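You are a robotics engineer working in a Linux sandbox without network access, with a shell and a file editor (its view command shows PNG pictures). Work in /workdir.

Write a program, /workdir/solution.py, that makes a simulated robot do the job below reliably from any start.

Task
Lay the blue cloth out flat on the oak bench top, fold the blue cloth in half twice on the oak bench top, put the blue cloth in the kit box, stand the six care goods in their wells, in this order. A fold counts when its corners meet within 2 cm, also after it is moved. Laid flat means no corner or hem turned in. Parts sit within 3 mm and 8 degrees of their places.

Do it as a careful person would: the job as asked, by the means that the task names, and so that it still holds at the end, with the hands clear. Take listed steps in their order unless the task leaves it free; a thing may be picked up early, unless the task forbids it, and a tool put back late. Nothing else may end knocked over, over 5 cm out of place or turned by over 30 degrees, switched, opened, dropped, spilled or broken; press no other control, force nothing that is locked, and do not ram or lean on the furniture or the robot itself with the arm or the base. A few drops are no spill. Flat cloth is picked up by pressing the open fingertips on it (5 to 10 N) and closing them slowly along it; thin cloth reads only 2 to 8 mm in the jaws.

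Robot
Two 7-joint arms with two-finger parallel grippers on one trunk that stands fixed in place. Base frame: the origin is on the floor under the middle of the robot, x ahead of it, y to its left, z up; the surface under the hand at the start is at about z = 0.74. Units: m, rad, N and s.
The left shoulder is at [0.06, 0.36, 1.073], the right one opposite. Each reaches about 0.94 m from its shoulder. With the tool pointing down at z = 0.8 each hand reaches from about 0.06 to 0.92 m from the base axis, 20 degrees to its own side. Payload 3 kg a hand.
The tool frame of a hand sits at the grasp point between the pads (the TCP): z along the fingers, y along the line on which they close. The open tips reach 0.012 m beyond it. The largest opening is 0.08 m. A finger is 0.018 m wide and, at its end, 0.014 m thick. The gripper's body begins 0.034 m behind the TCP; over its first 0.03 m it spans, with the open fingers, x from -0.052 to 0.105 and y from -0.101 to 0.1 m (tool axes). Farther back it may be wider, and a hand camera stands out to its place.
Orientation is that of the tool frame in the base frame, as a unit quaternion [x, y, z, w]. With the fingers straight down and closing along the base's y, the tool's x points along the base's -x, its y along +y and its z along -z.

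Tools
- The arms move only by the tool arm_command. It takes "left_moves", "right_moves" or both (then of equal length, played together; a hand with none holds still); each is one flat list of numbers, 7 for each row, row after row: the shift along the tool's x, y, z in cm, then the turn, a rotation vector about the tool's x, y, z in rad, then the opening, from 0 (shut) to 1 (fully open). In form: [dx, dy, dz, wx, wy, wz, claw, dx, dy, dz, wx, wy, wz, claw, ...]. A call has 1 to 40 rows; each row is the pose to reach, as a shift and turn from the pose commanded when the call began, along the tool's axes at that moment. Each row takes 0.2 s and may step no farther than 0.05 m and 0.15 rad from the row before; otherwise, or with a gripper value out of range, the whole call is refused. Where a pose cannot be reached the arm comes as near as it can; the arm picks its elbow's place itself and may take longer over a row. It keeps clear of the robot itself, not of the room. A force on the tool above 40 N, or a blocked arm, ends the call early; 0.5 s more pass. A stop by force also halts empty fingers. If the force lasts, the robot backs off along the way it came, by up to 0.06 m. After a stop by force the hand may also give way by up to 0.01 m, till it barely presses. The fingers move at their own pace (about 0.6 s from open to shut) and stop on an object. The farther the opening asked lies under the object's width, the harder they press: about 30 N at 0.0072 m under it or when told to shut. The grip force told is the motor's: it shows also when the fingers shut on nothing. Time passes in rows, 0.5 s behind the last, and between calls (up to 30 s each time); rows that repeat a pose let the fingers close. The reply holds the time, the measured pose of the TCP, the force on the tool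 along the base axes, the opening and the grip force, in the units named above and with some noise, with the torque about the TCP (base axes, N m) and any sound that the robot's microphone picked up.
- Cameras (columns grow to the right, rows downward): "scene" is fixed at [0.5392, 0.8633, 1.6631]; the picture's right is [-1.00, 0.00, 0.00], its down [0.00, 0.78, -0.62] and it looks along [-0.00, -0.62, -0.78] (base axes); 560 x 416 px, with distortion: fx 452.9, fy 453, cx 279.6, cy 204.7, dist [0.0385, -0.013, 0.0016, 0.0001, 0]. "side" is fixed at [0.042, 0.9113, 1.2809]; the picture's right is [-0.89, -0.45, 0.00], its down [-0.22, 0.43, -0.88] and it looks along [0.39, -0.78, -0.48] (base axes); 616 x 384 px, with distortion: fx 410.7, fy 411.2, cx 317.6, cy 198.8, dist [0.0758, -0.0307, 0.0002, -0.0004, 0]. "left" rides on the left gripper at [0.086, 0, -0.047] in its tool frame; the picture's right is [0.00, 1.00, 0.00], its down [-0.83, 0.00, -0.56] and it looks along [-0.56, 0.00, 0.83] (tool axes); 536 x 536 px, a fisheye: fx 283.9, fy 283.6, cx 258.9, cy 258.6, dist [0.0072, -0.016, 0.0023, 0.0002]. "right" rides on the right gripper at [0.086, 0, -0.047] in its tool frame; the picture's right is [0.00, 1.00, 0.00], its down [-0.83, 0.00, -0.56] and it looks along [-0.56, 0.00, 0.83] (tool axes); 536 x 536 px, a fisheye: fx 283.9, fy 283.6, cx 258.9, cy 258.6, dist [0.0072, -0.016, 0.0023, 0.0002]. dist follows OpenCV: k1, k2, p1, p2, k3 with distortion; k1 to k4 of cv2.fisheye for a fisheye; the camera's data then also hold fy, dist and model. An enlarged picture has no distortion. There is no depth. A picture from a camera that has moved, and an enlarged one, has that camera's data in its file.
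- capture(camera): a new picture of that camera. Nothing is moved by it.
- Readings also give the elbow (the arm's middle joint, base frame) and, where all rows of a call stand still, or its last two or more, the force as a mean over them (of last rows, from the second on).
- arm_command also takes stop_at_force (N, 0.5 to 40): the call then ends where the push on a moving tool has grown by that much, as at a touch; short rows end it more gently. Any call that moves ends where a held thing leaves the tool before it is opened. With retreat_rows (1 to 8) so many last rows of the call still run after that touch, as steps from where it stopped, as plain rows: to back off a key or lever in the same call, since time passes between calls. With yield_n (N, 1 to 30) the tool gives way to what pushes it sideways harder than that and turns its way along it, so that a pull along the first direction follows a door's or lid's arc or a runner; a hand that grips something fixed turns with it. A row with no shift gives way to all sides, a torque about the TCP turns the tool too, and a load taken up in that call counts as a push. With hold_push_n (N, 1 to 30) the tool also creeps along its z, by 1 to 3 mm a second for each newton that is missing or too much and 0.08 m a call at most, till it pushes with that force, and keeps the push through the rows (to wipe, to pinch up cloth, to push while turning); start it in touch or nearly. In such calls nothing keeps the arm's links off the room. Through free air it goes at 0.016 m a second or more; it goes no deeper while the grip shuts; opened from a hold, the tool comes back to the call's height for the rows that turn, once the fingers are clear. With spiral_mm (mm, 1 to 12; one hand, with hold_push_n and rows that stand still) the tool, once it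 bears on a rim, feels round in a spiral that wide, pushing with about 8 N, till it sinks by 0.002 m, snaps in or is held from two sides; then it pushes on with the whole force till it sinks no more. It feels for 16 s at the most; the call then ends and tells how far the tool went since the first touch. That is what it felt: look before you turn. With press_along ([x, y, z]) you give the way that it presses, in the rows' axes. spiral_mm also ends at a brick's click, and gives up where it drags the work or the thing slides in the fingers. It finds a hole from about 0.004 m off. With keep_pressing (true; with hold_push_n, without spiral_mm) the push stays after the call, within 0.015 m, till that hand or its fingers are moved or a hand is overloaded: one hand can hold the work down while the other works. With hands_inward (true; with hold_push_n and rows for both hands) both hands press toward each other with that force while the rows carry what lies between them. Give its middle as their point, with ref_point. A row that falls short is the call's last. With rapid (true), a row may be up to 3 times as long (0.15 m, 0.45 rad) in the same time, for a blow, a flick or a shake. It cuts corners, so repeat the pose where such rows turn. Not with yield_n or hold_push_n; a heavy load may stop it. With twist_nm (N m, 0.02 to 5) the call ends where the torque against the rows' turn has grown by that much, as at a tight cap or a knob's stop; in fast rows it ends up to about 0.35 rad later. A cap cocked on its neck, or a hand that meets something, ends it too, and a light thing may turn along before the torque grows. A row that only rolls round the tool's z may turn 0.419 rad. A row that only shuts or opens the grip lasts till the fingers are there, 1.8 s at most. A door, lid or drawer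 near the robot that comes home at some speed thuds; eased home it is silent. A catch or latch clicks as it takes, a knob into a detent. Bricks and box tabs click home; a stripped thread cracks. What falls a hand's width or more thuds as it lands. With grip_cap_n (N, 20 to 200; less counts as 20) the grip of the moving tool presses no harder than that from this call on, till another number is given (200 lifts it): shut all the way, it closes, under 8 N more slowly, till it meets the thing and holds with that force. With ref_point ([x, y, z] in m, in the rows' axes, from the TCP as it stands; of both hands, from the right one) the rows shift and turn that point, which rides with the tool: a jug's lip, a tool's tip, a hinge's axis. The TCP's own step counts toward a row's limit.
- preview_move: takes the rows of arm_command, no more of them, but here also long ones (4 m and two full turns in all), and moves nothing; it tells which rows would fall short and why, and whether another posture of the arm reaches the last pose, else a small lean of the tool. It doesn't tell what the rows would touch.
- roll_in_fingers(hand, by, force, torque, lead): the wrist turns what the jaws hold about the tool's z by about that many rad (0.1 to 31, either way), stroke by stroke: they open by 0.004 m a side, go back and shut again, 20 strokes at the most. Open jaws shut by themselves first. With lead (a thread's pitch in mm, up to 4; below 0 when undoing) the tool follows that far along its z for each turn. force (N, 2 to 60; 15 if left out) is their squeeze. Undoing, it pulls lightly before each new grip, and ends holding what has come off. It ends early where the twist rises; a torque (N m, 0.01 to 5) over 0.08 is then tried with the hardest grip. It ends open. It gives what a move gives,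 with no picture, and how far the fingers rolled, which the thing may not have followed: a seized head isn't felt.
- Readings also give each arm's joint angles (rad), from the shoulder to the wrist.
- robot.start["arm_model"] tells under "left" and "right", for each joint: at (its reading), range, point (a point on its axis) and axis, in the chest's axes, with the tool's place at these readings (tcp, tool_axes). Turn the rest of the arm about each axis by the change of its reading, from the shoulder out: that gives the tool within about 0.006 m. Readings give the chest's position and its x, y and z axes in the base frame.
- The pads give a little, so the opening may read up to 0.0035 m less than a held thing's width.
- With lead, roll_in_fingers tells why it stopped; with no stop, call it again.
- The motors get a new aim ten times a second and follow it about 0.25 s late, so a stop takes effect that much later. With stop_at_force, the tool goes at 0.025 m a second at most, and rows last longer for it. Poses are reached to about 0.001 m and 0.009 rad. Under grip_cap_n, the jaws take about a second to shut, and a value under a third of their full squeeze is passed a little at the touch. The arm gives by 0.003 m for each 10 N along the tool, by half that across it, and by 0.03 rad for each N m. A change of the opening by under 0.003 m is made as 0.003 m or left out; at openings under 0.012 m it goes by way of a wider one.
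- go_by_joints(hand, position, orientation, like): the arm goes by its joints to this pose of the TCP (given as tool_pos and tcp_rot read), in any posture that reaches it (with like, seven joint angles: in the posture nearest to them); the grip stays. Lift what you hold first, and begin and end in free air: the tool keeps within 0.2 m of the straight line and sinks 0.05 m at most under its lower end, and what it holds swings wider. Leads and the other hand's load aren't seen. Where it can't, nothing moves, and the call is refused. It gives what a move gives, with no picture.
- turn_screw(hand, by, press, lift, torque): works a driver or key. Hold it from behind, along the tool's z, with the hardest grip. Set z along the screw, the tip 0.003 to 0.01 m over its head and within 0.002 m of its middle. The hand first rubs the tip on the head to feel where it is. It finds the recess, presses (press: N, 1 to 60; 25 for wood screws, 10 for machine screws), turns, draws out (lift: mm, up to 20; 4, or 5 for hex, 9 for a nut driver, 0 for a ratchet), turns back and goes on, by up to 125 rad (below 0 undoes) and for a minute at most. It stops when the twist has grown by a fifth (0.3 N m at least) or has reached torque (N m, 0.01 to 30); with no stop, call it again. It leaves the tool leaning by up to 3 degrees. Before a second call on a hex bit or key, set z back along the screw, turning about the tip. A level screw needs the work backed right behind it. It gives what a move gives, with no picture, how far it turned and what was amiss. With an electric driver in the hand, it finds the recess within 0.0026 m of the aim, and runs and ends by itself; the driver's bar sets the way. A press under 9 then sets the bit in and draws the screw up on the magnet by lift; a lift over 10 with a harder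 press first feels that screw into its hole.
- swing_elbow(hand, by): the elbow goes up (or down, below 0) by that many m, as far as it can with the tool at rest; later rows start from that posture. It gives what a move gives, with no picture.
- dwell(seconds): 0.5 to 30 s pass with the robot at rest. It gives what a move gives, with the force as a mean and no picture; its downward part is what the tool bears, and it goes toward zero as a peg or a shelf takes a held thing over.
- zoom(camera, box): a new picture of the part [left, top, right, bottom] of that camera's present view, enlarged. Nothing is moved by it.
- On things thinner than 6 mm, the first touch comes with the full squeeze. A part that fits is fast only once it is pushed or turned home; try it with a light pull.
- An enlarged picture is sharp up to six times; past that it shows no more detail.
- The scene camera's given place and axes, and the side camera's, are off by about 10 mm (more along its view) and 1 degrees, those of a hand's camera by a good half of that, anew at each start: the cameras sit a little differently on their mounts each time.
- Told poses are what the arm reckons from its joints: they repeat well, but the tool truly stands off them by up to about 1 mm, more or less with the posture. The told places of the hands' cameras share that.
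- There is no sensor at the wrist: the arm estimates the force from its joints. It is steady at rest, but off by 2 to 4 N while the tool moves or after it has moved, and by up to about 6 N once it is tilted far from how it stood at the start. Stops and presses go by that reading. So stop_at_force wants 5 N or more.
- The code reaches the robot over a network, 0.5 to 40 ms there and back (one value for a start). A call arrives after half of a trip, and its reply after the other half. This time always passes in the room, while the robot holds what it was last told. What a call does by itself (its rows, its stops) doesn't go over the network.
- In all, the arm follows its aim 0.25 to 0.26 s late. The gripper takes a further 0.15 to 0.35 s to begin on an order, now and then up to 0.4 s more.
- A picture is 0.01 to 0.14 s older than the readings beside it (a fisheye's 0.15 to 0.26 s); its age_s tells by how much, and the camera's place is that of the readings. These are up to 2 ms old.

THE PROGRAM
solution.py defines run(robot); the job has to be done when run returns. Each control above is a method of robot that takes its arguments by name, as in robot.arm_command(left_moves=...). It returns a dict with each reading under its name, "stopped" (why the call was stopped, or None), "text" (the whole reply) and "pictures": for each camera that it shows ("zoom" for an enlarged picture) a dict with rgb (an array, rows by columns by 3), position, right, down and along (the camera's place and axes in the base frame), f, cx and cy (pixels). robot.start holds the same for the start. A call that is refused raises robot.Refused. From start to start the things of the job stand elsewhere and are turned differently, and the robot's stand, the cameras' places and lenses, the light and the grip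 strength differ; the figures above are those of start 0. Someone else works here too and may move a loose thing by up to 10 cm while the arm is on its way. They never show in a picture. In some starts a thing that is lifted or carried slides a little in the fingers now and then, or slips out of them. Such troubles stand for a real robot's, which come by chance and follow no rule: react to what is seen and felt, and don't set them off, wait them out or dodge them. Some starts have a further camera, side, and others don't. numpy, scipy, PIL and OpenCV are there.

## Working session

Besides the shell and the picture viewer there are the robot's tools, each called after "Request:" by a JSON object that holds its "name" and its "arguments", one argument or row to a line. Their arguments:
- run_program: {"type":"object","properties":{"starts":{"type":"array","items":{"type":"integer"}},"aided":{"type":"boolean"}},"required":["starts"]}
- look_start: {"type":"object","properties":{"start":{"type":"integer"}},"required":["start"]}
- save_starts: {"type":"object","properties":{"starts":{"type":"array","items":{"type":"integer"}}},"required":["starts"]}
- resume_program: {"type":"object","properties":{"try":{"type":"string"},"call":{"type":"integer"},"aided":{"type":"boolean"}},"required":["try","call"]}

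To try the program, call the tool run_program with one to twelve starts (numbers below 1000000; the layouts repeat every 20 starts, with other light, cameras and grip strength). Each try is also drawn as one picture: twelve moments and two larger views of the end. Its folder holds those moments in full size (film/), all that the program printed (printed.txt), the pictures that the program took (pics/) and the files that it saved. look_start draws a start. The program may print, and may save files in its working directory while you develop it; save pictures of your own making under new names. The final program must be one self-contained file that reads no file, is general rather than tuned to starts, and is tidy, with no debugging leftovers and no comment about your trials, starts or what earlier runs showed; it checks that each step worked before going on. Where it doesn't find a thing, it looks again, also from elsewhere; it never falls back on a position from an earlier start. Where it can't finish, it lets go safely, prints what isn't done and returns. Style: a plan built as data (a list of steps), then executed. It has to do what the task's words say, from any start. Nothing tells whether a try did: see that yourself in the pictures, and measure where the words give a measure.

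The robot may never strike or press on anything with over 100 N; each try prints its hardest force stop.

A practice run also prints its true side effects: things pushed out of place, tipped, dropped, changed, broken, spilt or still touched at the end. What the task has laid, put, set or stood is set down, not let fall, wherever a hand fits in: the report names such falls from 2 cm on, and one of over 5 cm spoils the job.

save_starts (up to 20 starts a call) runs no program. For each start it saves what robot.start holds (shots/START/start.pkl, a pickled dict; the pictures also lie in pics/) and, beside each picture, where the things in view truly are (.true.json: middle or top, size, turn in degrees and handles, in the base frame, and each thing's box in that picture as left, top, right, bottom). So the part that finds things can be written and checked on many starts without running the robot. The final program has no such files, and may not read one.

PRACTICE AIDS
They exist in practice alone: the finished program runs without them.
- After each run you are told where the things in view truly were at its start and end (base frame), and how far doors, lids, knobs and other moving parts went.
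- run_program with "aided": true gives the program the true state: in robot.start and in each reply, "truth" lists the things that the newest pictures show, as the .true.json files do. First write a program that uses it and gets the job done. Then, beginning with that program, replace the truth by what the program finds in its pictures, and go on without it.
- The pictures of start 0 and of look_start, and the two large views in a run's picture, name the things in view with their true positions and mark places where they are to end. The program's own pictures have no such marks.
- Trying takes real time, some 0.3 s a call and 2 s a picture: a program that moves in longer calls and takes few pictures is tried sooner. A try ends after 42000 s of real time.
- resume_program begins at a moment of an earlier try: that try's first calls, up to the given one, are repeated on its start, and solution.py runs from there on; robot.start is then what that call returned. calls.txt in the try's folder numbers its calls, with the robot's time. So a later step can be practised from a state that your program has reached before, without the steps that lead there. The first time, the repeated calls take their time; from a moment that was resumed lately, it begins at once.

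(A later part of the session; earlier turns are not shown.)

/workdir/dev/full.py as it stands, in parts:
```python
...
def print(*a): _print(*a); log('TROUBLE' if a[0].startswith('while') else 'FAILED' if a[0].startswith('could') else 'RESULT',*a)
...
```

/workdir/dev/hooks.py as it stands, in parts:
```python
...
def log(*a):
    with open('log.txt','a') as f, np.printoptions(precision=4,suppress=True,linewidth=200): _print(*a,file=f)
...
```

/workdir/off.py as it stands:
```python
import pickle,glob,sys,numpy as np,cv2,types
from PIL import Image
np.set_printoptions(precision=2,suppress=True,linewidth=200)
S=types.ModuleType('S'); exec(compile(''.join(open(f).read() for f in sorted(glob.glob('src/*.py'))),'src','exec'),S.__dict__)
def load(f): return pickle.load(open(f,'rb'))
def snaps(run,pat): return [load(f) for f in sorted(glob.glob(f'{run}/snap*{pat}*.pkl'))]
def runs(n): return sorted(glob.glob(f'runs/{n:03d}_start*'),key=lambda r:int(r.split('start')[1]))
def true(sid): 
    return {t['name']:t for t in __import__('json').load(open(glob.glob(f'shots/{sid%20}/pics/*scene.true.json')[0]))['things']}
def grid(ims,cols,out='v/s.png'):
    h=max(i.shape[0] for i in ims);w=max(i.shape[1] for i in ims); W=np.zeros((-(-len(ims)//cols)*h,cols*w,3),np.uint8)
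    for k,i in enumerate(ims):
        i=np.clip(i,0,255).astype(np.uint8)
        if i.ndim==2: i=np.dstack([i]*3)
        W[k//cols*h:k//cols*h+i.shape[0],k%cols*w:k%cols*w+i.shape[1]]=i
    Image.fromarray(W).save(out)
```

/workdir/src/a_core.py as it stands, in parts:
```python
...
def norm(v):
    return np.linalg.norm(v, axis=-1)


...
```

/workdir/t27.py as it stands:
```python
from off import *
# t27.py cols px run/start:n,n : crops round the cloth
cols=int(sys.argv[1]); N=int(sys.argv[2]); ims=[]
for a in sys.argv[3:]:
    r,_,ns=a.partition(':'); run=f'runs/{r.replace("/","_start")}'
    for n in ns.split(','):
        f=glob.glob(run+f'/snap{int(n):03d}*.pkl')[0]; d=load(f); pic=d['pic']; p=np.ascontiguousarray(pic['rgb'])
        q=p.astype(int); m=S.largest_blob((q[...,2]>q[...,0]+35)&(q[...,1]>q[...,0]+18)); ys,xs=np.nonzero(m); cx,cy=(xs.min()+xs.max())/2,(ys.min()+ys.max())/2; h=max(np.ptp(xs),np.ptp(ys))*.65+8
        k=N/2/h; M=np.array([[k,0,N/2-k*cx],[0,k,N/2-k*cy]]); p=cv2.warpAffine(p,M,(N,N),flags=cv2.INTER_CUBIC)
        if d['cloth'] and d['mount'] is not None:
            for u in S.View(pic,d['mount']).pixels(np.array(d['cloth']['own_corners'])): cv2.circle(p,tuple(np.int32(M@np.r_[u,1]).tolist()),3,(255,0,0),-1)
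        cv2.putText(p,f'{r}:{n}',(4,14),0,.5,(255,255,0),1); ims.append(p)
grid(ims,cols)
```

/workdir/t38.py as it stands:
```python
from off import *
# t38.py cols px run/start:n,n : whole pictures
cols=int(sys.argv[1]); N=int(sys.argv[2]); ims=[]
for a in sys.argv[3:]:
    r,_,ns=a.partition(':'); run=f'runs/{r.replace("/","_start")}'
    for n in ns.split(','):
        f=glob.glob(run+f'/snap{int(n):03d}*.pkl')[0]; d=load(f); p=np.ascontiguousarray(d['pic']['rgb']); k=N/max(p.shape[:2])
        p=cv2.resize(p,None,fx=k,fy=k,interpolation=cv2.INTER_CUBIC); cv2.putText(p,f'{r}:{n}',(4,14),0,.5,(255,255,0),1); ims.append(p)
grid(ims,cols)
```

```bash
cd /workdir; cut -c1-260 runs/059_start62/log.txt | tail -n +9; python3 t38.py 3 530 059/62:$(ls runs/059_start62/snap* | wc -l | xargs seq -s, 2)
```

```text
#7  n=12  real=132 clk=260.6 L=[0.7195, 0.224, 1.08, -1.5708, 0.0014, 0.0014] F=[1.1, 0.9, -0.3] o=0.0115 g=17.9 e=0.3451 q3=0.314 R=[0.7225, -0.0246, 1.08, 1.5736, -0.0071, 0.0014] F=[0.7, 0.5, 1.2] o=0.0021 g=20.9 e=-0.264 q3=0.339
#8  n=15  real=173 clk=264.2 L=[0.4585, 0.2052, 0.77, -1.568, -0.0057, 0.0028] F=[0.7, 0.8, 1.6] o=0.0115 g=17.7 e=0.325 q3=0.195 R=[0.462, -0.0462, 0.7687, 1.5708, 0.0028, -0.0028] F=[2.0, 0.9, 2.1] o=0.0021 g=21.3 e=-0.2639 q3=0.264
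#9  n=1  real=188 clk=265.5 L=[0.4583, 0.2051, 0.7705, -1.568, -0.0028, 0.0028] F=[1.5, -0.4, 0.7] o=0.0437 g=0.0 e=0.325 q3=0.195 R=[0.4617, -0.0457, 0.7691, 1.5708, 0.0028, -0.0028] F=[1.4, 0.8, 1.4] o=0.0444 g=0.2 e=-0.2641 q3=0.265
#10  n=5  real=192 clk=267.1 L=[0.458, 0.2298, 0.8604, -1.568, -0.0042, 0.0014] F=[1.6, 0.4, 0.1] o=0.0437 g=0.0 e=0.336 q3=0.384 R=[0.4623, -0.0703, 0.8588, 1.5708, 0.0014, -0.0014] F=[1.5, 0.1, 1.8] o=0.0444 g=0.0 e=-0.2991 q3=0.407
#11  n=10  real=200 clk=269.8 L=[0.5817, 0.5195, 0.9603, -1.5708, -0.0014, 0.0014] F=[-0.7, 0.5, -0.3] o=0.0794 g=0.1 e=0.3989 q3=0.059 R=[0.508, 0.1138, 1.0407, 1.5708, 0.0029, -0.4508] F=[2.7, 0.3, 0.6] o=0.0801 g=0.1 e=-0.189 q3=0.426
#12 snap2 right see ([[0.694, -0.035, 0.741], [0.464, -0.06, 0.754], [0.468, 0.217, 0.743], [0.649, 0.201, 0.765]], 0.83, 0.765)
RES over open 0.83 [231 277 183 241 338 320] [[694, -35, 1], [464, -60, 14], [468, 217, 3], [649, 201, 25]]
RES edge 0.02244328899007579
#13  n=13  real=217 clk=274.2 L=[0.6335, 0.1797, 0.77, -2.1875, 0.0026, 0.0036] F=[0.7, 1.7, 0.4] o=0.0 g=16.9 e=0.3239 q3=0.223 R=[0.5225, 0.0218, 0.7697, 0.9559, -0.0026, -0.0036] F=[1.0, 2.2, 1.3] o=0.0 g=16.2 e=-0.2371 q3=0.271
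#14  n=2  real=228 clk=275.1 L=[0.6349, 0.1811, 0.7586, -2.1964, -0.0008, -0.0072] F=[1.0, -0.2, 1.2] o=0.0 g=16.6 e=0.325 q3=0.225 R=[0.5214, 0.0216, 0.7583, 0.9586, 0.0017, 0.0054] F=[0.6, 2.5, 1.2] o=0.0 g=16.6 e=-0.2348 q3=0.262
#15  n=6 {'hold_push_n': 8} real=252 clk=276.9 L=[0.6346, 0.1802, 0.754, -2.1857, 0.0053, 0.0028] F=[-1.2, 1.6, 7.4] o=0.0 g=16.8 e=0.3219 q3=0.211 R=[0.5215, 0.0214, 0.7534, 0.9497, 0.0009, -0.0018] F=[0.4, -0.4, 8.3] o=0.0 g=16.5 e=-0.232 q3=0.253
#16  n=4 {'hold_push_n': 12, 'keep_pressing': True} real=273 clk=278.2 R=[0.5218, 0.0217, 0.7534, 0.9497, 0.0009, -0.0018] F=[-0.4, -0.2, 11.9] o=0.0 g=15.8 e=-0.2321 q3=0.253
#17  n=11  real=312 clk=280.9 L=[0.6792, 0.244, 0.754, -2.1794, -0.0062, -0.0055] F=[-3.9, -2.3, 5.4] o=0.0 g=16.1 e=0.353 q3=0.223
#18  n=5  real=325 clk=282.5 L=[0.6907, 0.262, 0.8411, -2.1785, -0.0071, -0.0037] F=[-0.4, 0.2, -1.3] o=0.0 g=16.4 e=0.3639 q3=0.276 R=[0.5106, 0.0048, 0.8375, 0.947, 0.0009, -0.0018] F=[1.1, 1.2, 2.2] o=0.0 g=17.1 e=-0.2622 q3=0.332
#19  n=11  real=332 clk=285.2 L=[0.5812, 0.5207, 0.961, -1.5765, 0.0, 0.0028] F=[0.7, 1.4, -0.8] o=0.0801 g=0.1 e=0.401 q3=0.124 R=[0.5078, 0.1146, 1.0407, 1.5693, -0.0018, -0.4491] F=[1.4, 1.6, 1.7] o=0.0801 g=0.1 e=-0.188 q3=0.419
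#20 snap3 right see ([[0.693, -0.023, 0.741], [0.465, -0.065, 0.753], [0.472, 0.206, 0.751], [0.664, 0.151, 0.758]], 0.72, 0.767)
RES slid open 0.72 [232 271 199 177 318 293] [[693, -23, 1], [465, -65, 13], [472, 206, 11], [664, 151, 18]]
RES edge 0.013190032031224002
#21  n=15  real=346 clk=290.1 L=[0.6479, 0.1321, 0.7703, -2.3118, 0.0, 0.0] F=[0.6, 1.1, 0.9] o=0.0 g=15.1 e=0.3139 q3=0.291 R=[0.5159, -0.0123, 0.7703, 0.8316, 0.0008, -0.0018] F=[2.5, 1.5, 1.1] o=0.0 g=16.1 e=-0.2481 q3=0.237
#22  n=2  real=353 clk=291.0 L=[0.6475, 0.1326, 0.7578, -2.3118, 0.0, 0.0] F=[0.0, 0.9, 2.1] o=0.0 g=15.3 e=0.3129 q3=0.283 R=[0.5153, -0.0099, 0.7582, 0.8226, 0.0008, -0.0018] F=[0.6, 0.8, 1.7] o=0.0 g=16.4 e=-0.2428 q3=0.225
#23  n=6 {'hold_push_n': 8} real=370 clk=292.7 L=[0.6472, 0.1326, 0.7538, -2.3208, 0.0018, 0.0008] F=[-0.5, 0.4, 8.1] o=0.0 g=15.5 e=0.3129 q3=0.281 R=[0.5154, -0.0106, 0.7531, 0.8316, 0.0018, 0.0008] F=[-0.6, -0.2, 8.9] o=0.0 g=16.8 e=-0.242 q3=0.222
#24  n=4 {'hold_push_n': 12, 'keep_pressing': True} real=385 clk=294.1 R=[0.5153, -0.0107, 0.7531, 0.8316, 0.0037, 0.0016] F=[0.2, -0.3, 12.4] o=0.0 g=16.5 e=-0.242 q3=0.222
#25  n=9  real=410 clk=296.4 L=[0.6881, 0.1766, 0.7539, -2.3118, 0.0008, -0.0018] F=[-0.3, -1.2, 6.0] o=0.0 g=15.2 e=0.332 q3=0.279
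#26  n=5  real=420 clk=298.1 L=[0.7041, 0.1947, 0.8415, -2.3118, 0.0018, 0.0008] F=[-0.6, 1.3, 1.4] o=0.0 g=15.7 e=0.3461 q3=0.335 R=[0.4993, -0.0278, 0.8389, 0.8316, 0.0002, 0.0045] F=[-0.2, -0.3, 1.0] o=0.0 g=16.2 e=-0.2743 q3=0.311
#27  n=11  real=425 clk=300.8 L=[0.5812, 0.521, 0.96, -1.5694, -0.0028, -0.0028] F=[0.1, 0.6, 0.0] o=0.0801 g=0.1 e=0.403 q3=0.164 R=[0.5091, 0.1138, 1.0402, 1.5679, -0.0064, -0.4508] F=[2.8, 1.8, 1.7] o=0.0801 g=0.0 e=-0.188 q3=0.419
#28 snap4 right see ([[0.688, -0.054, 0.741], [0.461, -0.057, 0.754], [0.496, 0.215, 0.747], [0.692, 0.197, 0.763]], 0.82, 0.763)
RES slid open 0.82 [227 274 197 251 330 343] [[688, -54, 1], [461, -57, 14], [496, 215, 7], [692, 197, 23]]
RES edge 0.014782777088130106
#29  n=13  real=436 clk=305.1 L=[0.6735, 0.1777, 0.7699, -2.3118, 0.0037, 0.0016] F=[-0.2, 1.5, 1.9] o=0.0 g=16.6 e=0.3358 q3=0.297 R=[0.5457, 0.0341, 0.7703, 0.8316, 0.0018, 0.0008] F=[2.0, 1.4, 0.8] o=0.0 g=15.5 e=-0.2309 q3=0.26
#30  n=2  real=440 clk=306.1 L=[0.6755, 0.1784, 0.7575, -2.31, 0.0037, 0.0016] F=[-0.7, 1.7, 0.9] o=0.0 g=16.0 e=0.335 q3=0.288 R=[0.5441, 0.0345, 0.7579, 0.8316, 0.0018, 0.0008] F=[1.7, 1.5, 1.7] o=0.0 g=15.5 e=-0.2269 q3=0.25
#31  n=6 {'hold_push_n': 8} real=456 clk=307.8 L=[0.6756, 0.1787, 0.7537, -2.31, -0.0047, -0.0043] F=[-0.3, 0.4, 7.4] o=0.0 g=16.4 e=0.3359 q3=0.293 R=[0.544, 0.0344, 0.7533, 0.8316, 0.0029, 0.0034] F=[0.0, 0.8, 8.9] o=0.0 g=15.9 e=-0.226 q3=0.246
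#32  n=4 {'hold_push_n': 12, 'keep_pressing': True} real=468 clk=309.1 R=[0.5441, 0.0345, 0.7533, 0.8316, 0.0029, 0.0034] F=[-0.8, 0.0, 11.3] o=0.0 g=15.3 e=-0.226 q3=0.246
#33  n=10  real=493 clk=311.6 L=[0.7162, 0.221, 0.7538, -2.3145, -0.0047, -0.0042] F=[-8.1, -6.7, 9.9] o=0.0 g=16.5 e=0.354 q3=0.293
#34  n=5  real=502 clk=313.3 L=[0.734, 0.2437, 0.8393, -2.31, -0.0034, 0.0029] F=[-0.2, 1.7, 1.3] o=0.0 g=16.4 e=0.3649 q3=0.335 R=[0.5274, 0.0155, 0.8362, 0.8334, 0.0018, 0.0008] F=[1.4, 1.9, 0.9] o=0.0 g=15.2 e=-0.2548 q3=0.311
#35  n=11  real=508 clk=316.2 L=[0.5798, 0.5198, 0.9596, -1.5708, 0.0, -0.0028] F=[0.4, 1.0, 2.0] o=0.0801 g=0.1 e=0.4038 q3=0.195 R=[0.5093, 0.1146, 1.0404, 1.5737, 0.0007, -0.4536] F=[2.4, 1.8, 0.4] o=0.0798 g=0.0 e=-0.187 q3=0.41
#36 snap5 right see ([[0.694, -0.04, 0.741], [0.461, -0.051, 0.754], [0.511, 0.216, 0.754], [0.687, 0.117, 0.741]], 0.68, 0.771)
RES slid open 0.68 [233 271 202 157 314 281] [[694, -40, 1], [461, -51, 14], [511, 216, 14], [687, 117, 1]]
#37  n=17  real=518 clk=320.5 L=[0.6878, 0.1182, 0.7995, -2.6177, -0.0005, 0.0019] F=[0.0, 2.2, 1.0] o=0.0801 g=0.1 e=0.322 q3=0.386 R=[0.5797, -0.36, 0.9595, 1.5722, 0.0, 0.0] F=[2.1, 1.3, 0.1] o=0.0798 g=0.0 e=-0.362 q3=0.112
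#38 snap6 left near ([[0.694, -0.04, 0.741], [0.461, -0.051, 0.754], [0.511, 0.216, 0.754], [0.687, 0.117, 0.741]], 0.68, 0.771)
```

View /workdir/v/s.png

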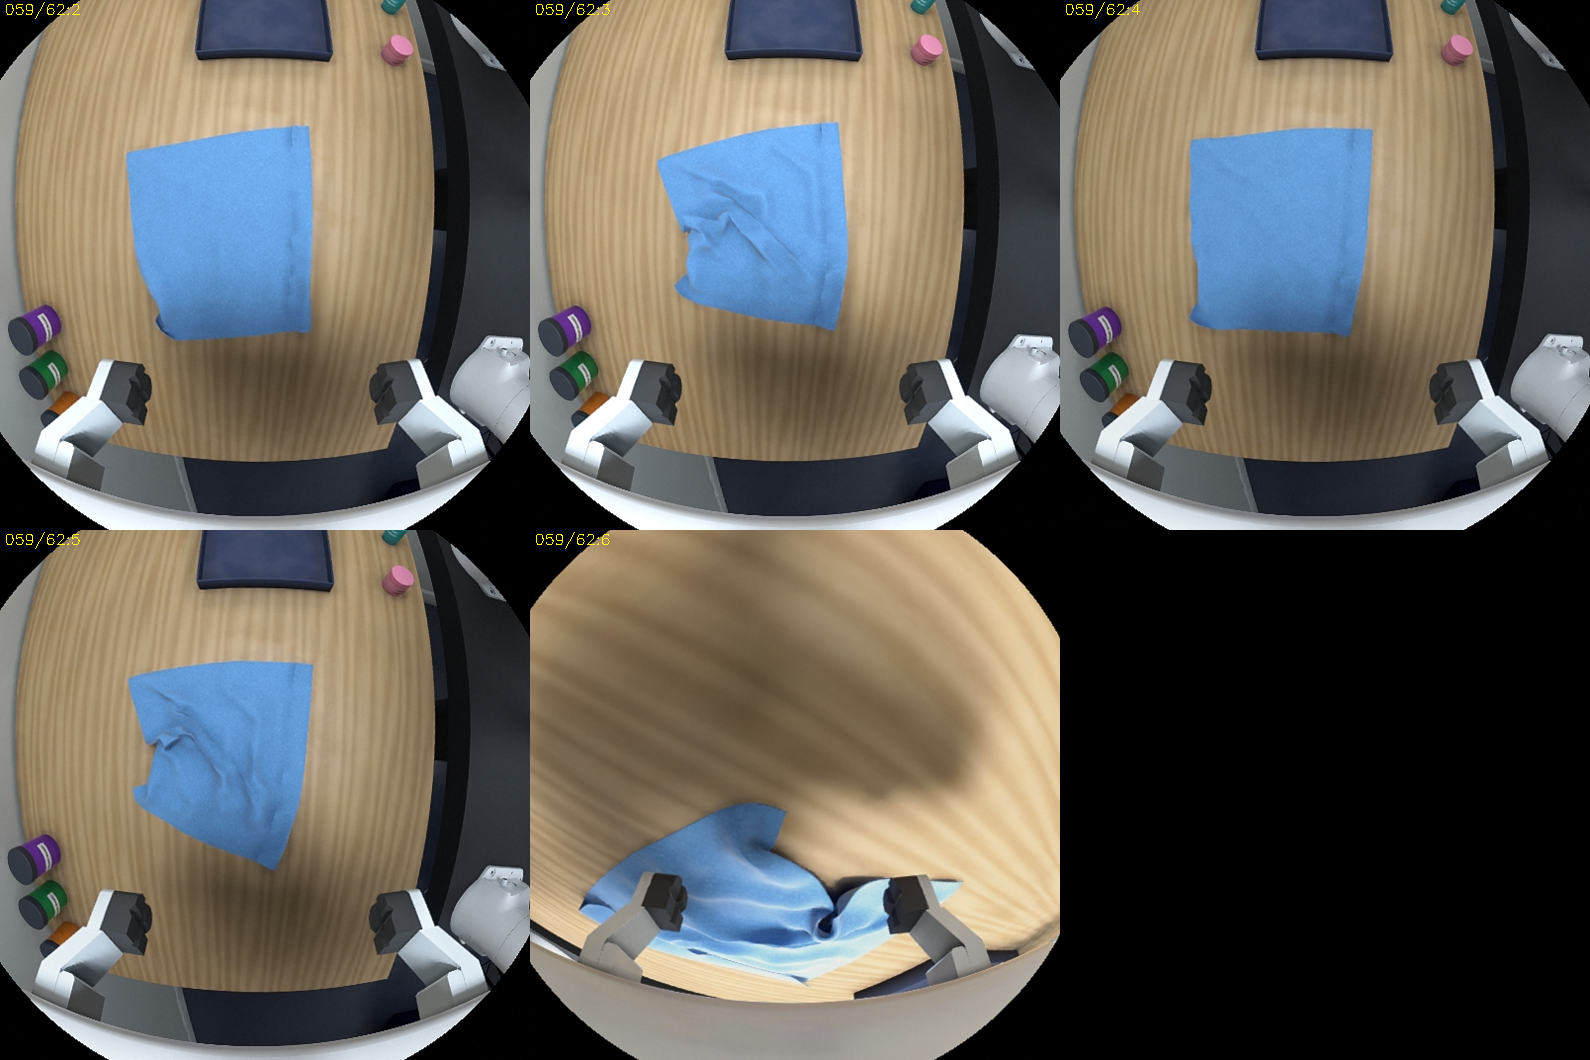

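```bash
cd /workdir; cat > t39.py <<'E'
from off import *
import re
# fold 1 -> fold 2 in a common frame
for run in sorted(glob.glob('runs/0[3-9]*_start*')):
    try: L=open(run+'/log.txt').read().split('\n')
    except: continue
    last=None; f1=None; hold=''
    for l in L:
        m=re.search(r'\(\[\[(.*?)\]\], ',l)
        if l.startswith('#') and m: last=np.array(eval('[['+m.group(1)+']]'))
        if l.startswith('hold'): hold=l
        if l.startswith('SHAPE f1'): f1=last; fr=re.search(r'frame \[.*?\] miss \d+',l).group(0)
        if l.startswith('SHAPE f2') and f1 is not None:
            way=np.array([0,-1.]); o=np.argsort(-f1[:,:2]@way); (Lb,Ub),(Lt,Ut)=[sorted(e,key=lambda i:f1[i,2]) for e in(o[:2],o[2:])]
            I=lambda v:np.int32(np.round(v*1000)).tolist()
            # (longer, outward)
            g=lambda c,i,j,s:I(np.array([s*(c[i,1]-c[j,1]),c[i,0]-c[j,0]]))
            print(run[5:],fr,'idx',Ub,Lb,Lt,Ut,'f1 b',g(f1,Ub,Lb,-1),'t',g(f1,Ut,Lt,1),'| f2 Ub',g(last,Ub,Lb,1),'Lt',g(last,Lt,Lb,1),'Ut-Lt',g(last,Ut,Lt,1),'z',I(last[[Ub,Lb,Lt,Ut],2]-.74),'gap',int(1000*S.norm(last[:,None,:2]-last[:,:2]).max()),hold[5:],re.search(r'frame \[.*?\] miss \d+',l).group(0)); f1=None
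E
python3 t39.py
cat > t40.py <<'E'
from off import *
import re
# tucked corners in nearly flat states
for run in sorted(glob.glob('runs/053_start*')):
    out=[]
    for l in open(run+'/log.txt'):
        m=re.search(r'\(\[\[(.*?)\]\], ',l)
        if l.startswith('#') and m: c=np.array(eval('[['+m.group(1)+']]'))
        if l[:3] in('LAY','SMO','TOW'): out.append('Ls T'['LS T'.index(l[0])]+('o' if l.startswith('LAY True') else ''))
        if re.match(r'SHAPE \d',l):
            a=float(l.split()[3])
            if a<.78: out.append('.'); continue
            e=np.array([S.norm(c[i]-c[(i+1)%4]) for i in range(4)]); t=[f"{i}{'u' if c[i,2]<.7425 else 't'}{int(1000*(.285-max(e[i],e[i-1])))}" for i in range(4) if max(e[i],e[i-1])<.270]
            out.append('['+','.join(t)+']')
    print(run[5:],' '.join(out))
E
python3 t40.py
```

```text
030_start2 frame [144 291] miss 8 idx 2 1 0 3 f1 b [-8, 1] t [2, 4] | f2 Ub [-15, 9] Lt [2, 4] Ut-Lt [2, 1] z [1, 1, 1, 2] gap 19  frame [147 148] miss 5
031_start2 frame [144 292] miss 9 idx 2 1 0 3 f1 b [-8, 1] t [2, 4] | f2 Ub [-25, 21] Lt [0, 14] Ut-Lt [-2, 3] z [2, 1, 1, 2] gap 32  frame [148 149] miss 9
037_start20 frame [144 288] miss 3 idx 3 2 1 0 f1 b [-3, 5] t [3, 4] | f2 Ub [-13, 5] Lt [-4, 0] Ut-Lt [4, 1] z [1, 2, 3, 8] gap 13 {'left': 0.0028} frame [144 145] miss 6
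037_start21 frame [162 278] miss 44 idx 1 0 3 2 f1 b [-25, -94] t [45, 39] | f2 Ub [-28, -78] Lt [28, -14] Ut-Lt [4, 0] z [1, 3, 1, 26] gap 87 {'left': 0.0025} frame [162 177] miss 31
037_start22 frame [143 292] miss 12 idx 1 2 0 3 f1 b [-2, -4] t [-3, -1] | f2 Ub [9, -7] Lt [9, -6] Ut-Lt [0, -4] z [5, 2, 6, 7] gap 13 {'left': 0.0024} frame [148 150] miss 8
037_start23 frame [169 296] miss 34 idx 3 0 1 2 f1 b [1, 0] t [-10, 72] | f2 Ub [0, 2] Lt [-3, -45] Ut-Lt [1, 34] z [2, 9, 4, 22] gap 47 {'left': 0.0024} frame [153 157] miss 33
037_start24 frame [145 289] miss 5 idx 0 1 3 2 f1 b [0, 6] t [3, -4] | f2 Ub [-9, 10] Lt [23, 11] Ut-Lt [3, -2] z [1, 1, 1, 2] gap 35 {'left': 0.0024} frame [150 159] miss 11
037_start25 frame [144 286] miss 11 idx 2 1 0 3 f1 b [-2, 2] t [2, 3] | f2 Ub [-19, 16] Lt [-4, 5] Ut-Lt [2, 1] z [4, 1, 3, 3] gap 24 {'left': 0.0027} frame [146 152] miss 10
037_start27 frame [145 292] miss 6 idx 2 1 0 3 f1 b [6, 6] t [-5, 4] | f2 Ub [-17, 20] Lt [5, 0] Ut-Lt [-3, -4] z [4, 9, 12, 14] gap 30 {'left': 0.0026} frame [149 158] miss 16
037_start33 frame [156 304] miss 20 idx 2 1 0 3 f1 b [15, -2] t [-18, 36] | f2 Ub [-19, 30] Lt [5, -4] Ut-Lt [-13, 25] z [1, 3, 5, 4] gap 41 {'left': 0.0021} frame [158 158] miss 17
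037_start36 frame [144 291] miss 13 idx 2 1 0 3 f1 b [0, 1] t [2, 0] | f2 Ub [-15, 18] Lt [-3, 6] Ut-Lt [3, 0] z [3, 3, 2, 8] gap 23 {'left': 0.0028} frame [149 152] miss 19
037_start37 frame [145 288] miss 12 idx 2 1 0 3 f1 b [-2, 3] t [4, 0] | f2 Ub [-37, 41] Lt [-26, 29] Ut-Lt [3, 2] z [1, 5, 4, 9] gap 55 {'left': 0.0024} frame [156 164] miss 23
039_start49 frame [146 289] miss 5 idx 2 3 0 1 f1 b [3, -5] t [-3, -5] | f2 Ub [-8, -9] Lt [-8, -7] Ut-Lt [2, 1] z [1, 1, 6, 18] gap 12 {'left': 0.003, 'right': 0.003} frame [144 146] miss 5
039_start50 frame [144 291] miss 7 idx 1 2 3 0 f1 b [-6, -5] t [-1, -5] | f2 Ub [-13, 30] Lt [12, 13] Ut-Lt [-2, -1] z [0, 2, 5, 12] gap 32 {'left': 0.0024, 'right': 0.0031} frame [145 158] miss 13
039_start53 frame [147 290] miss 6 idx 3 2 1 0 f1 b [-3, 2] t [0, 6] | f2 Ub [-16, 7] Lt [2, 3] Ut-Lt [-4, 8] z [1, 1, 1, 2] gap 18 {'left': 0.0018} frame [150 151] miss 10
039_start53 frame [145 290] miss 3 idx 1 0 3 2 f1 b [1, 3] t [0, 5] | f2 Ub [-13, 3] Lt [8, 7] Ut-Lt [1, 1] z [1, 1, 4, 10] gap 22 {'left': 0.0028} frame [150 151] miss 7
039_start54 frame [145 291] miss 5 idx 2 1 0 3 f1 b [0, 5] t [1, 1] | f2 Ub [-11, 11] Lt [0, 0] Ut-Lt [2, -2] z [1, 1, 2, 8] gap 18 {'left': 0.0031} frame [147 150] miss 9
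039_start56 frame [146 291] miss 5 idx 1 2 3 0 f1 b [2, -3] t [-5, -6] | f2 Ub [-15, -1] Lt [7, -7] Ut-Lt [-24, -11] z [1, 1, 1, 1] gap 26 {'left': 0.0025, 'right': 0.0025} frame [155 158] miss 14
039_start56 frame [145 302] miss 22 idx 0 1 3 2 f1 b [3, 30] t [17, -5] | f2 Ub [11, 10] Lt [8, -5] Ut-Lt [16, -11] z [1, 4, 6, 1] gap 29 {'left': 0.0022, 'right': 0.0028} frame [144 159] miss 14
039_start58 frame [144 290] miss 5 idx 0 1 2 3 f1 b [1, -10] t [-5, -11] | f2 Ub [-20, -3] Lt [4, 16] Ut-Lt [0, -6] z [1, 6, 7, 9] gap 30 {'left': 0.0026, 'right': 0.0034} frame [149 165] miss 12
039_start58 frame [144 290] miss 8 idx 0 1 2 3 f1 b [2, 3] t [-7, -2] | f2 Ub [-7, -1] Lt [54, -7] Ut-Lt [-5, 0] z [1, 6, 4, 6] gap 61 {'left': 0.0027, 'right': 0.0029} frame [149 164] miss 23
040_start36 frame [143 290] miss 13 idx 2 1 0 3 f1 b [0, 1] t [1, -1] | f2 Ub [-1, -3] Lt [22, -8] Ut-Lt [-11, 8] z [2, 4, 3, 7] gap 23 0.0025 frame [141 155] miss 18
041_start54 frame [145 290] miss 5 idx 2 1 0 3 f1 b [0, 5] t [1, 1] | f2 Ub [-12, 10] Lt [1, 5] Ut-Lt [2, -5] z [2, 2, 3, 9] gap 18 0.0031 frame [146 149] miss 7
042_start54 frame [145 290] miss 5 idx 2 1 0 3 f1 b [0, 5] t [1, 1] | f2 Ub [-13, 11] Lt [-2, 2] Ut-Lt [0, -1] z [2, 1, 2, 8] gap 17 0.0031 frame [147 148] miss 9
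043_start54 frame [145 290] miss 5 idx 2 1 0 3 f1 b [0, 5] t [1, 1] | f2 Ub [169, -65] Lt [169, -31] Ut-Lt [2, 1] z [3, 1, 1, 5] gap 181 0.0022 frame [169 212] miss 63
044_start54 frame [145 289] miss 5 idx 2 1 0 3 f1 b [0, 5] t [1, 1] | f2 Ub [-1, 6] Lt [68, 13] Ut-Lt [-1, 3] z [18, 5, 1, 5] gap 69 0.0039 frame [131 146] miss 6
045_start54 frame [145 290] miss 5 idx 2 1 0 3 f1 b [0, 5] t [1, 1] | f2 Ub [14, 3] Lt [7, 2] Ut-Lt [-1, 2] z [10, 17, 1, 3] gap 14 0.0024 frame [146 151] miss 11
046_start54 frame [145 290] miss 5 idx 2 1 0 3 f1 b [0, 5] t [1, 1] | f2 Ub [28, -10] Lt [-3, -2] Ut-Lt [2, 2] z [3, 8, 1, 1] gap 32 0.0029 frame [144 167] miss 28
047_start54 frame [145 290] miss 5 idx 2 1 0 3 f1 b [0, 5] t [1, 1] | f2 Ub [184, -24] Lt [179, -19] Ut-Lt [4, -1] z [10, 1, 1, 3] gap 185 0.0104 frame [162 213] miss 67
048_start54 frame [145 290] miss 5 idx 2 1 0 3 f1 b [0, 5] t [1, 1] | f2 Ub [-12, 11] Lt [-2, 2] Ut-Lt [2, -3] z [2, 2, 2, 8] gap 16 0.0031 frame [147 148] miss 9
053_start61 frame [144 291] miss 5 idx 2 1 0 3 f1 b [-3, 4] t [-2, 3] | f2 Ub [-8, 5] Lt [-1, 2] Ut-Lt [-5, 3] z [7, 5, 5, 10] gap 9 {'left': 0.0027} frame [145 147] miss 6
053_start66 frame [144 288] miss 7 idx 1 0 2 3 f1 b [2, 2] t [5, -4] | f2 Ub [-5, 5] Lt [-22, 10] Ut-Lt [25, -14] z [1, 4, 1, 4] gap 28 {'left': 0.0026} frame [148 151] miss 10
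053_start66 frame [142 288] miss 7 idx 2 1 0 3 f1 b [5, 4] t [-5, 5] | f2 Ub [-8, 10] Lt [16, -5] Ut-Lt [-12, 1] z [1, 3, 3, 7] gap 28 {'left': 0.0026} frame [146 155] miss 14
053_start66 frame [143 293] miss 9 idx 2 1 3 0 f1 b [9, -5] t [8, 5] | f2 Ub [19, -6] Lt [25, -16] Ut-Lt [-12, 24] z [1, 4, 2, 6] gap 29 {'left': 0.0023} frame [149 151] miss 10
053_start69 frame [145 291] miss 5 idx 1 0 3 2 f1 b [-4, 4] t [2, 7] | f2 Ub [-17, 5] Lt [0, 2] Ut-Lt [-2, 8] z [1, 1, 8, 10] gap 17 {'left': 0.0026} frame [149 149] miss 6
053_start70 frame [145 290] miss 6 idx 2 1 0 3 f1 b [-3, 2] t [-2, 4] | f2 Ub [-9, 9] Lt [20, 0] Ut-Lt [0, 1] z [4, 1, 1, 4] gap 30 {'left': 0.0025} frame [149 155] miss 10
053_start72 frame [145 295] miss 6 idx 2 1 0 3 f1 b [-2, 3] t [-1, 3] | f2 Ub [-12, 7] Lt [15, 6] Ut-Lt [-10, -1] z [9, 5, 4, 11] gap 27 {'left': 0.0024} frame [148 157] miss 10
053_start72 frame [146 295] miss 5 idx 2 3 1 0 f1 b [5, 3] t [2, -5] | f2 Ub [-27, 34] Lt [-16, 24] Ut-Lt [14, -15] z [4, 1, 4, 8] gap 43 {'left': 0.0018} frame [159 160] miss 19
053_start60 . T . L . L . L . L . L [0t21,1t25,2t49,3u21] L [0t23,1t30,2u30,3u23] L . L [0t31,1t33,2u34,3u31] L . L [0t32,1t30,2u30,3u55] s [0t33,1t28,2u28,3u43] s [0t38,1t34,2u34,3u48] L [0t39,1t45,2u50,3u39] L [0t35,1t35,2u39,3u39] L [0t31,1t34,2t48,3u31] s . T . L . L . L [0t24,1t41,2t50,3u24] s . L [0t38,1t40,2t44,3u38] L [0t38,1t46,2u51,3u38] L [0t35,1t35,2u45,3u37] s [0t31,1t31,2u45,3u41] L . L .
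053_start61 . L . L . L . L . L . L . L [0t21,1t21,2t21,3t27] s . L . L [] s . L [2t27,3t25] s [1t15,2t24] s [] s [] . L . L . L . L .
053_start62 . L . L [3u31] s [3u27] s [3u30] s [2u19,3u33] L [2u27,3u32] s [0t16,1t16,2u16,3u43] L [3u39] s [0t19,1t17,2t17,3u55] s [3u48] L [2t20,3u41] s [0t19,1t18,2t18,3u48] L [0t43,3u43] s . L [0t36,1u17,2t17,3u36] s [0t47,1u29,2t29,3u47] s [0t35,3u35] s . L [0u66,1u29,2t29,3u41] s [0t56,1u39,2t39,3u51] s [0t41,1u32,2t32,3u41] L [0t37,1u30,2t30,3u37] s . T . L . L . L . L . L . L . T . L . L .
053_start63 . L . L . L . L . L . T . L . L . L . L . L . L [1u35] s [1u47] s [1u38] s [1u39] L [1u35,2u39] s [1u42,2t18] L [1u34,2u39] s [1u41,2t21] s [1u35] s [1u40,2t21] L [1u33,2u37] s [1u39,2t17] L [1u36,2u40] s [1u40,2t17] s [1u34] s [1u38,2t19] L [1u35,2t34] s [1u39,2t20] s [1u32] s [1u39,2t20] L [1u39,2t18] s . L [1u37,2t36] s [1u43,2t22] L [0u35,1u42]
053_start64 . L . L . L . L . L . T . L . L . L . L . L . L . T . L . L . L . L . L . L .
053_start65 .
053_start66 . L . L [1t32] L [0t23,3u23] s [3t15] s [] s [] . L . L . L [] s [] s [] . L . L . L . T . L . L . L . L . L [] s [] s [] .
053_start68 . T . L . L . L [0t25,1t37] L [0t22,1t23] s . L [0u19,1t31] L [0u20,1t29] L [0u35,1t35,2t25,3u25] L [1t42] L [0t18,1t31] s . L [1t23] s [0t20,1t35] s [1t23] s [1u41] L [1t19,2t18] s [1u43] s [1u31] L [1t27,2t31] s [0t26,1u39] T . L . L . L . L . L . L . T . L .
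053_start69 . L . L . L . L . L [] s [] s [] . L . L [0t15,1t41] s . L . L . L . L [0u16,1t37] s . L [0u20,1t38] s [0u16,1t20] s [] s [1t22] s [1t15] L [0u17,1t17,2u29,3t29] L [0u17] s [0u38,3u15] s [0u16] s [0u27,3t18] L [0u23,1t21] s [] s [] . L . L . L . L .
053_start70 . L . L [1t38,2t20] L . L . L [0t33,1t33,2t15,3t15] L . L [0t19,1t15] s [0t35,1t16] s [] s [] s [] . L . L . L [0t20,3t75] L [3t57] L [0u29,3t45] s [0u30,3t40] s [3u33] s [0t16,3t42] L [2t16,3u37] s [0t15,1u15,2t18,3u41] s [3u27] s [3t42] L [0t18,1t18,2t23,3t29] s [0t17,1u16,2t16,3u36] s [3u24] s [2t16,3t42] L [2t26,3t26] s [0t17,1u17,2t46,3t46] s [2t31,3t31] s [0t15,1u15,2t37,3t37] L [2t29,3u29] s [0t21,1u21,2t46,3t46] s [2t31,3t31]
053_start72 . T . L [3t21] s [] s [3u15] L [] s [] s [] s [] s [] L [] s [] s [] . L . L [] s [] s [] . L . L . L . T . L . L . L . L . L .
053_start77 .
```

```bash
cd /workdir; for s in 60 64 63 68; do ls runs/053_start$s | grep 'snap.*lay' | sed 's/snap0*//; s/_.*//' | tr '\n' ' '; echo; done; f() { ls runs/053_start$1 | grep 'snap.*lay' | sed 's/snap0*//; s/_.*//' | sed -n "$2" | paste -sd,; }; python3 t27.py 6 300 053/60:$(f 60 '4,15p') 053/64:$(f 64 '2,13p') 053/63:$(f 63 '11,16p')
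```

```text
21 22 23 24 25 26 27 28 29 30 31 32 33 34 35 36 37 38 39 40 41 42 43 44 45 46 47 48 49 50 
21 22 23 24 25 26 27 28 29 30 31 32 33 34 35 36 37 38 39 40 41 42 43 44 45 
17 18 19 20 21 22 23 24 25 26 27 28 29 30 31 32 33 34 35 36 37 38 39 40 41 42 43 44 45 46 47 48 49 50 51 52 53 54 55 
21 22 23 24 25 26 27 28 29 30 31 32 33 34 35 36 37 38 39 40 41 42 43 44 45 46 47 48 49 50 51 52 53 
```

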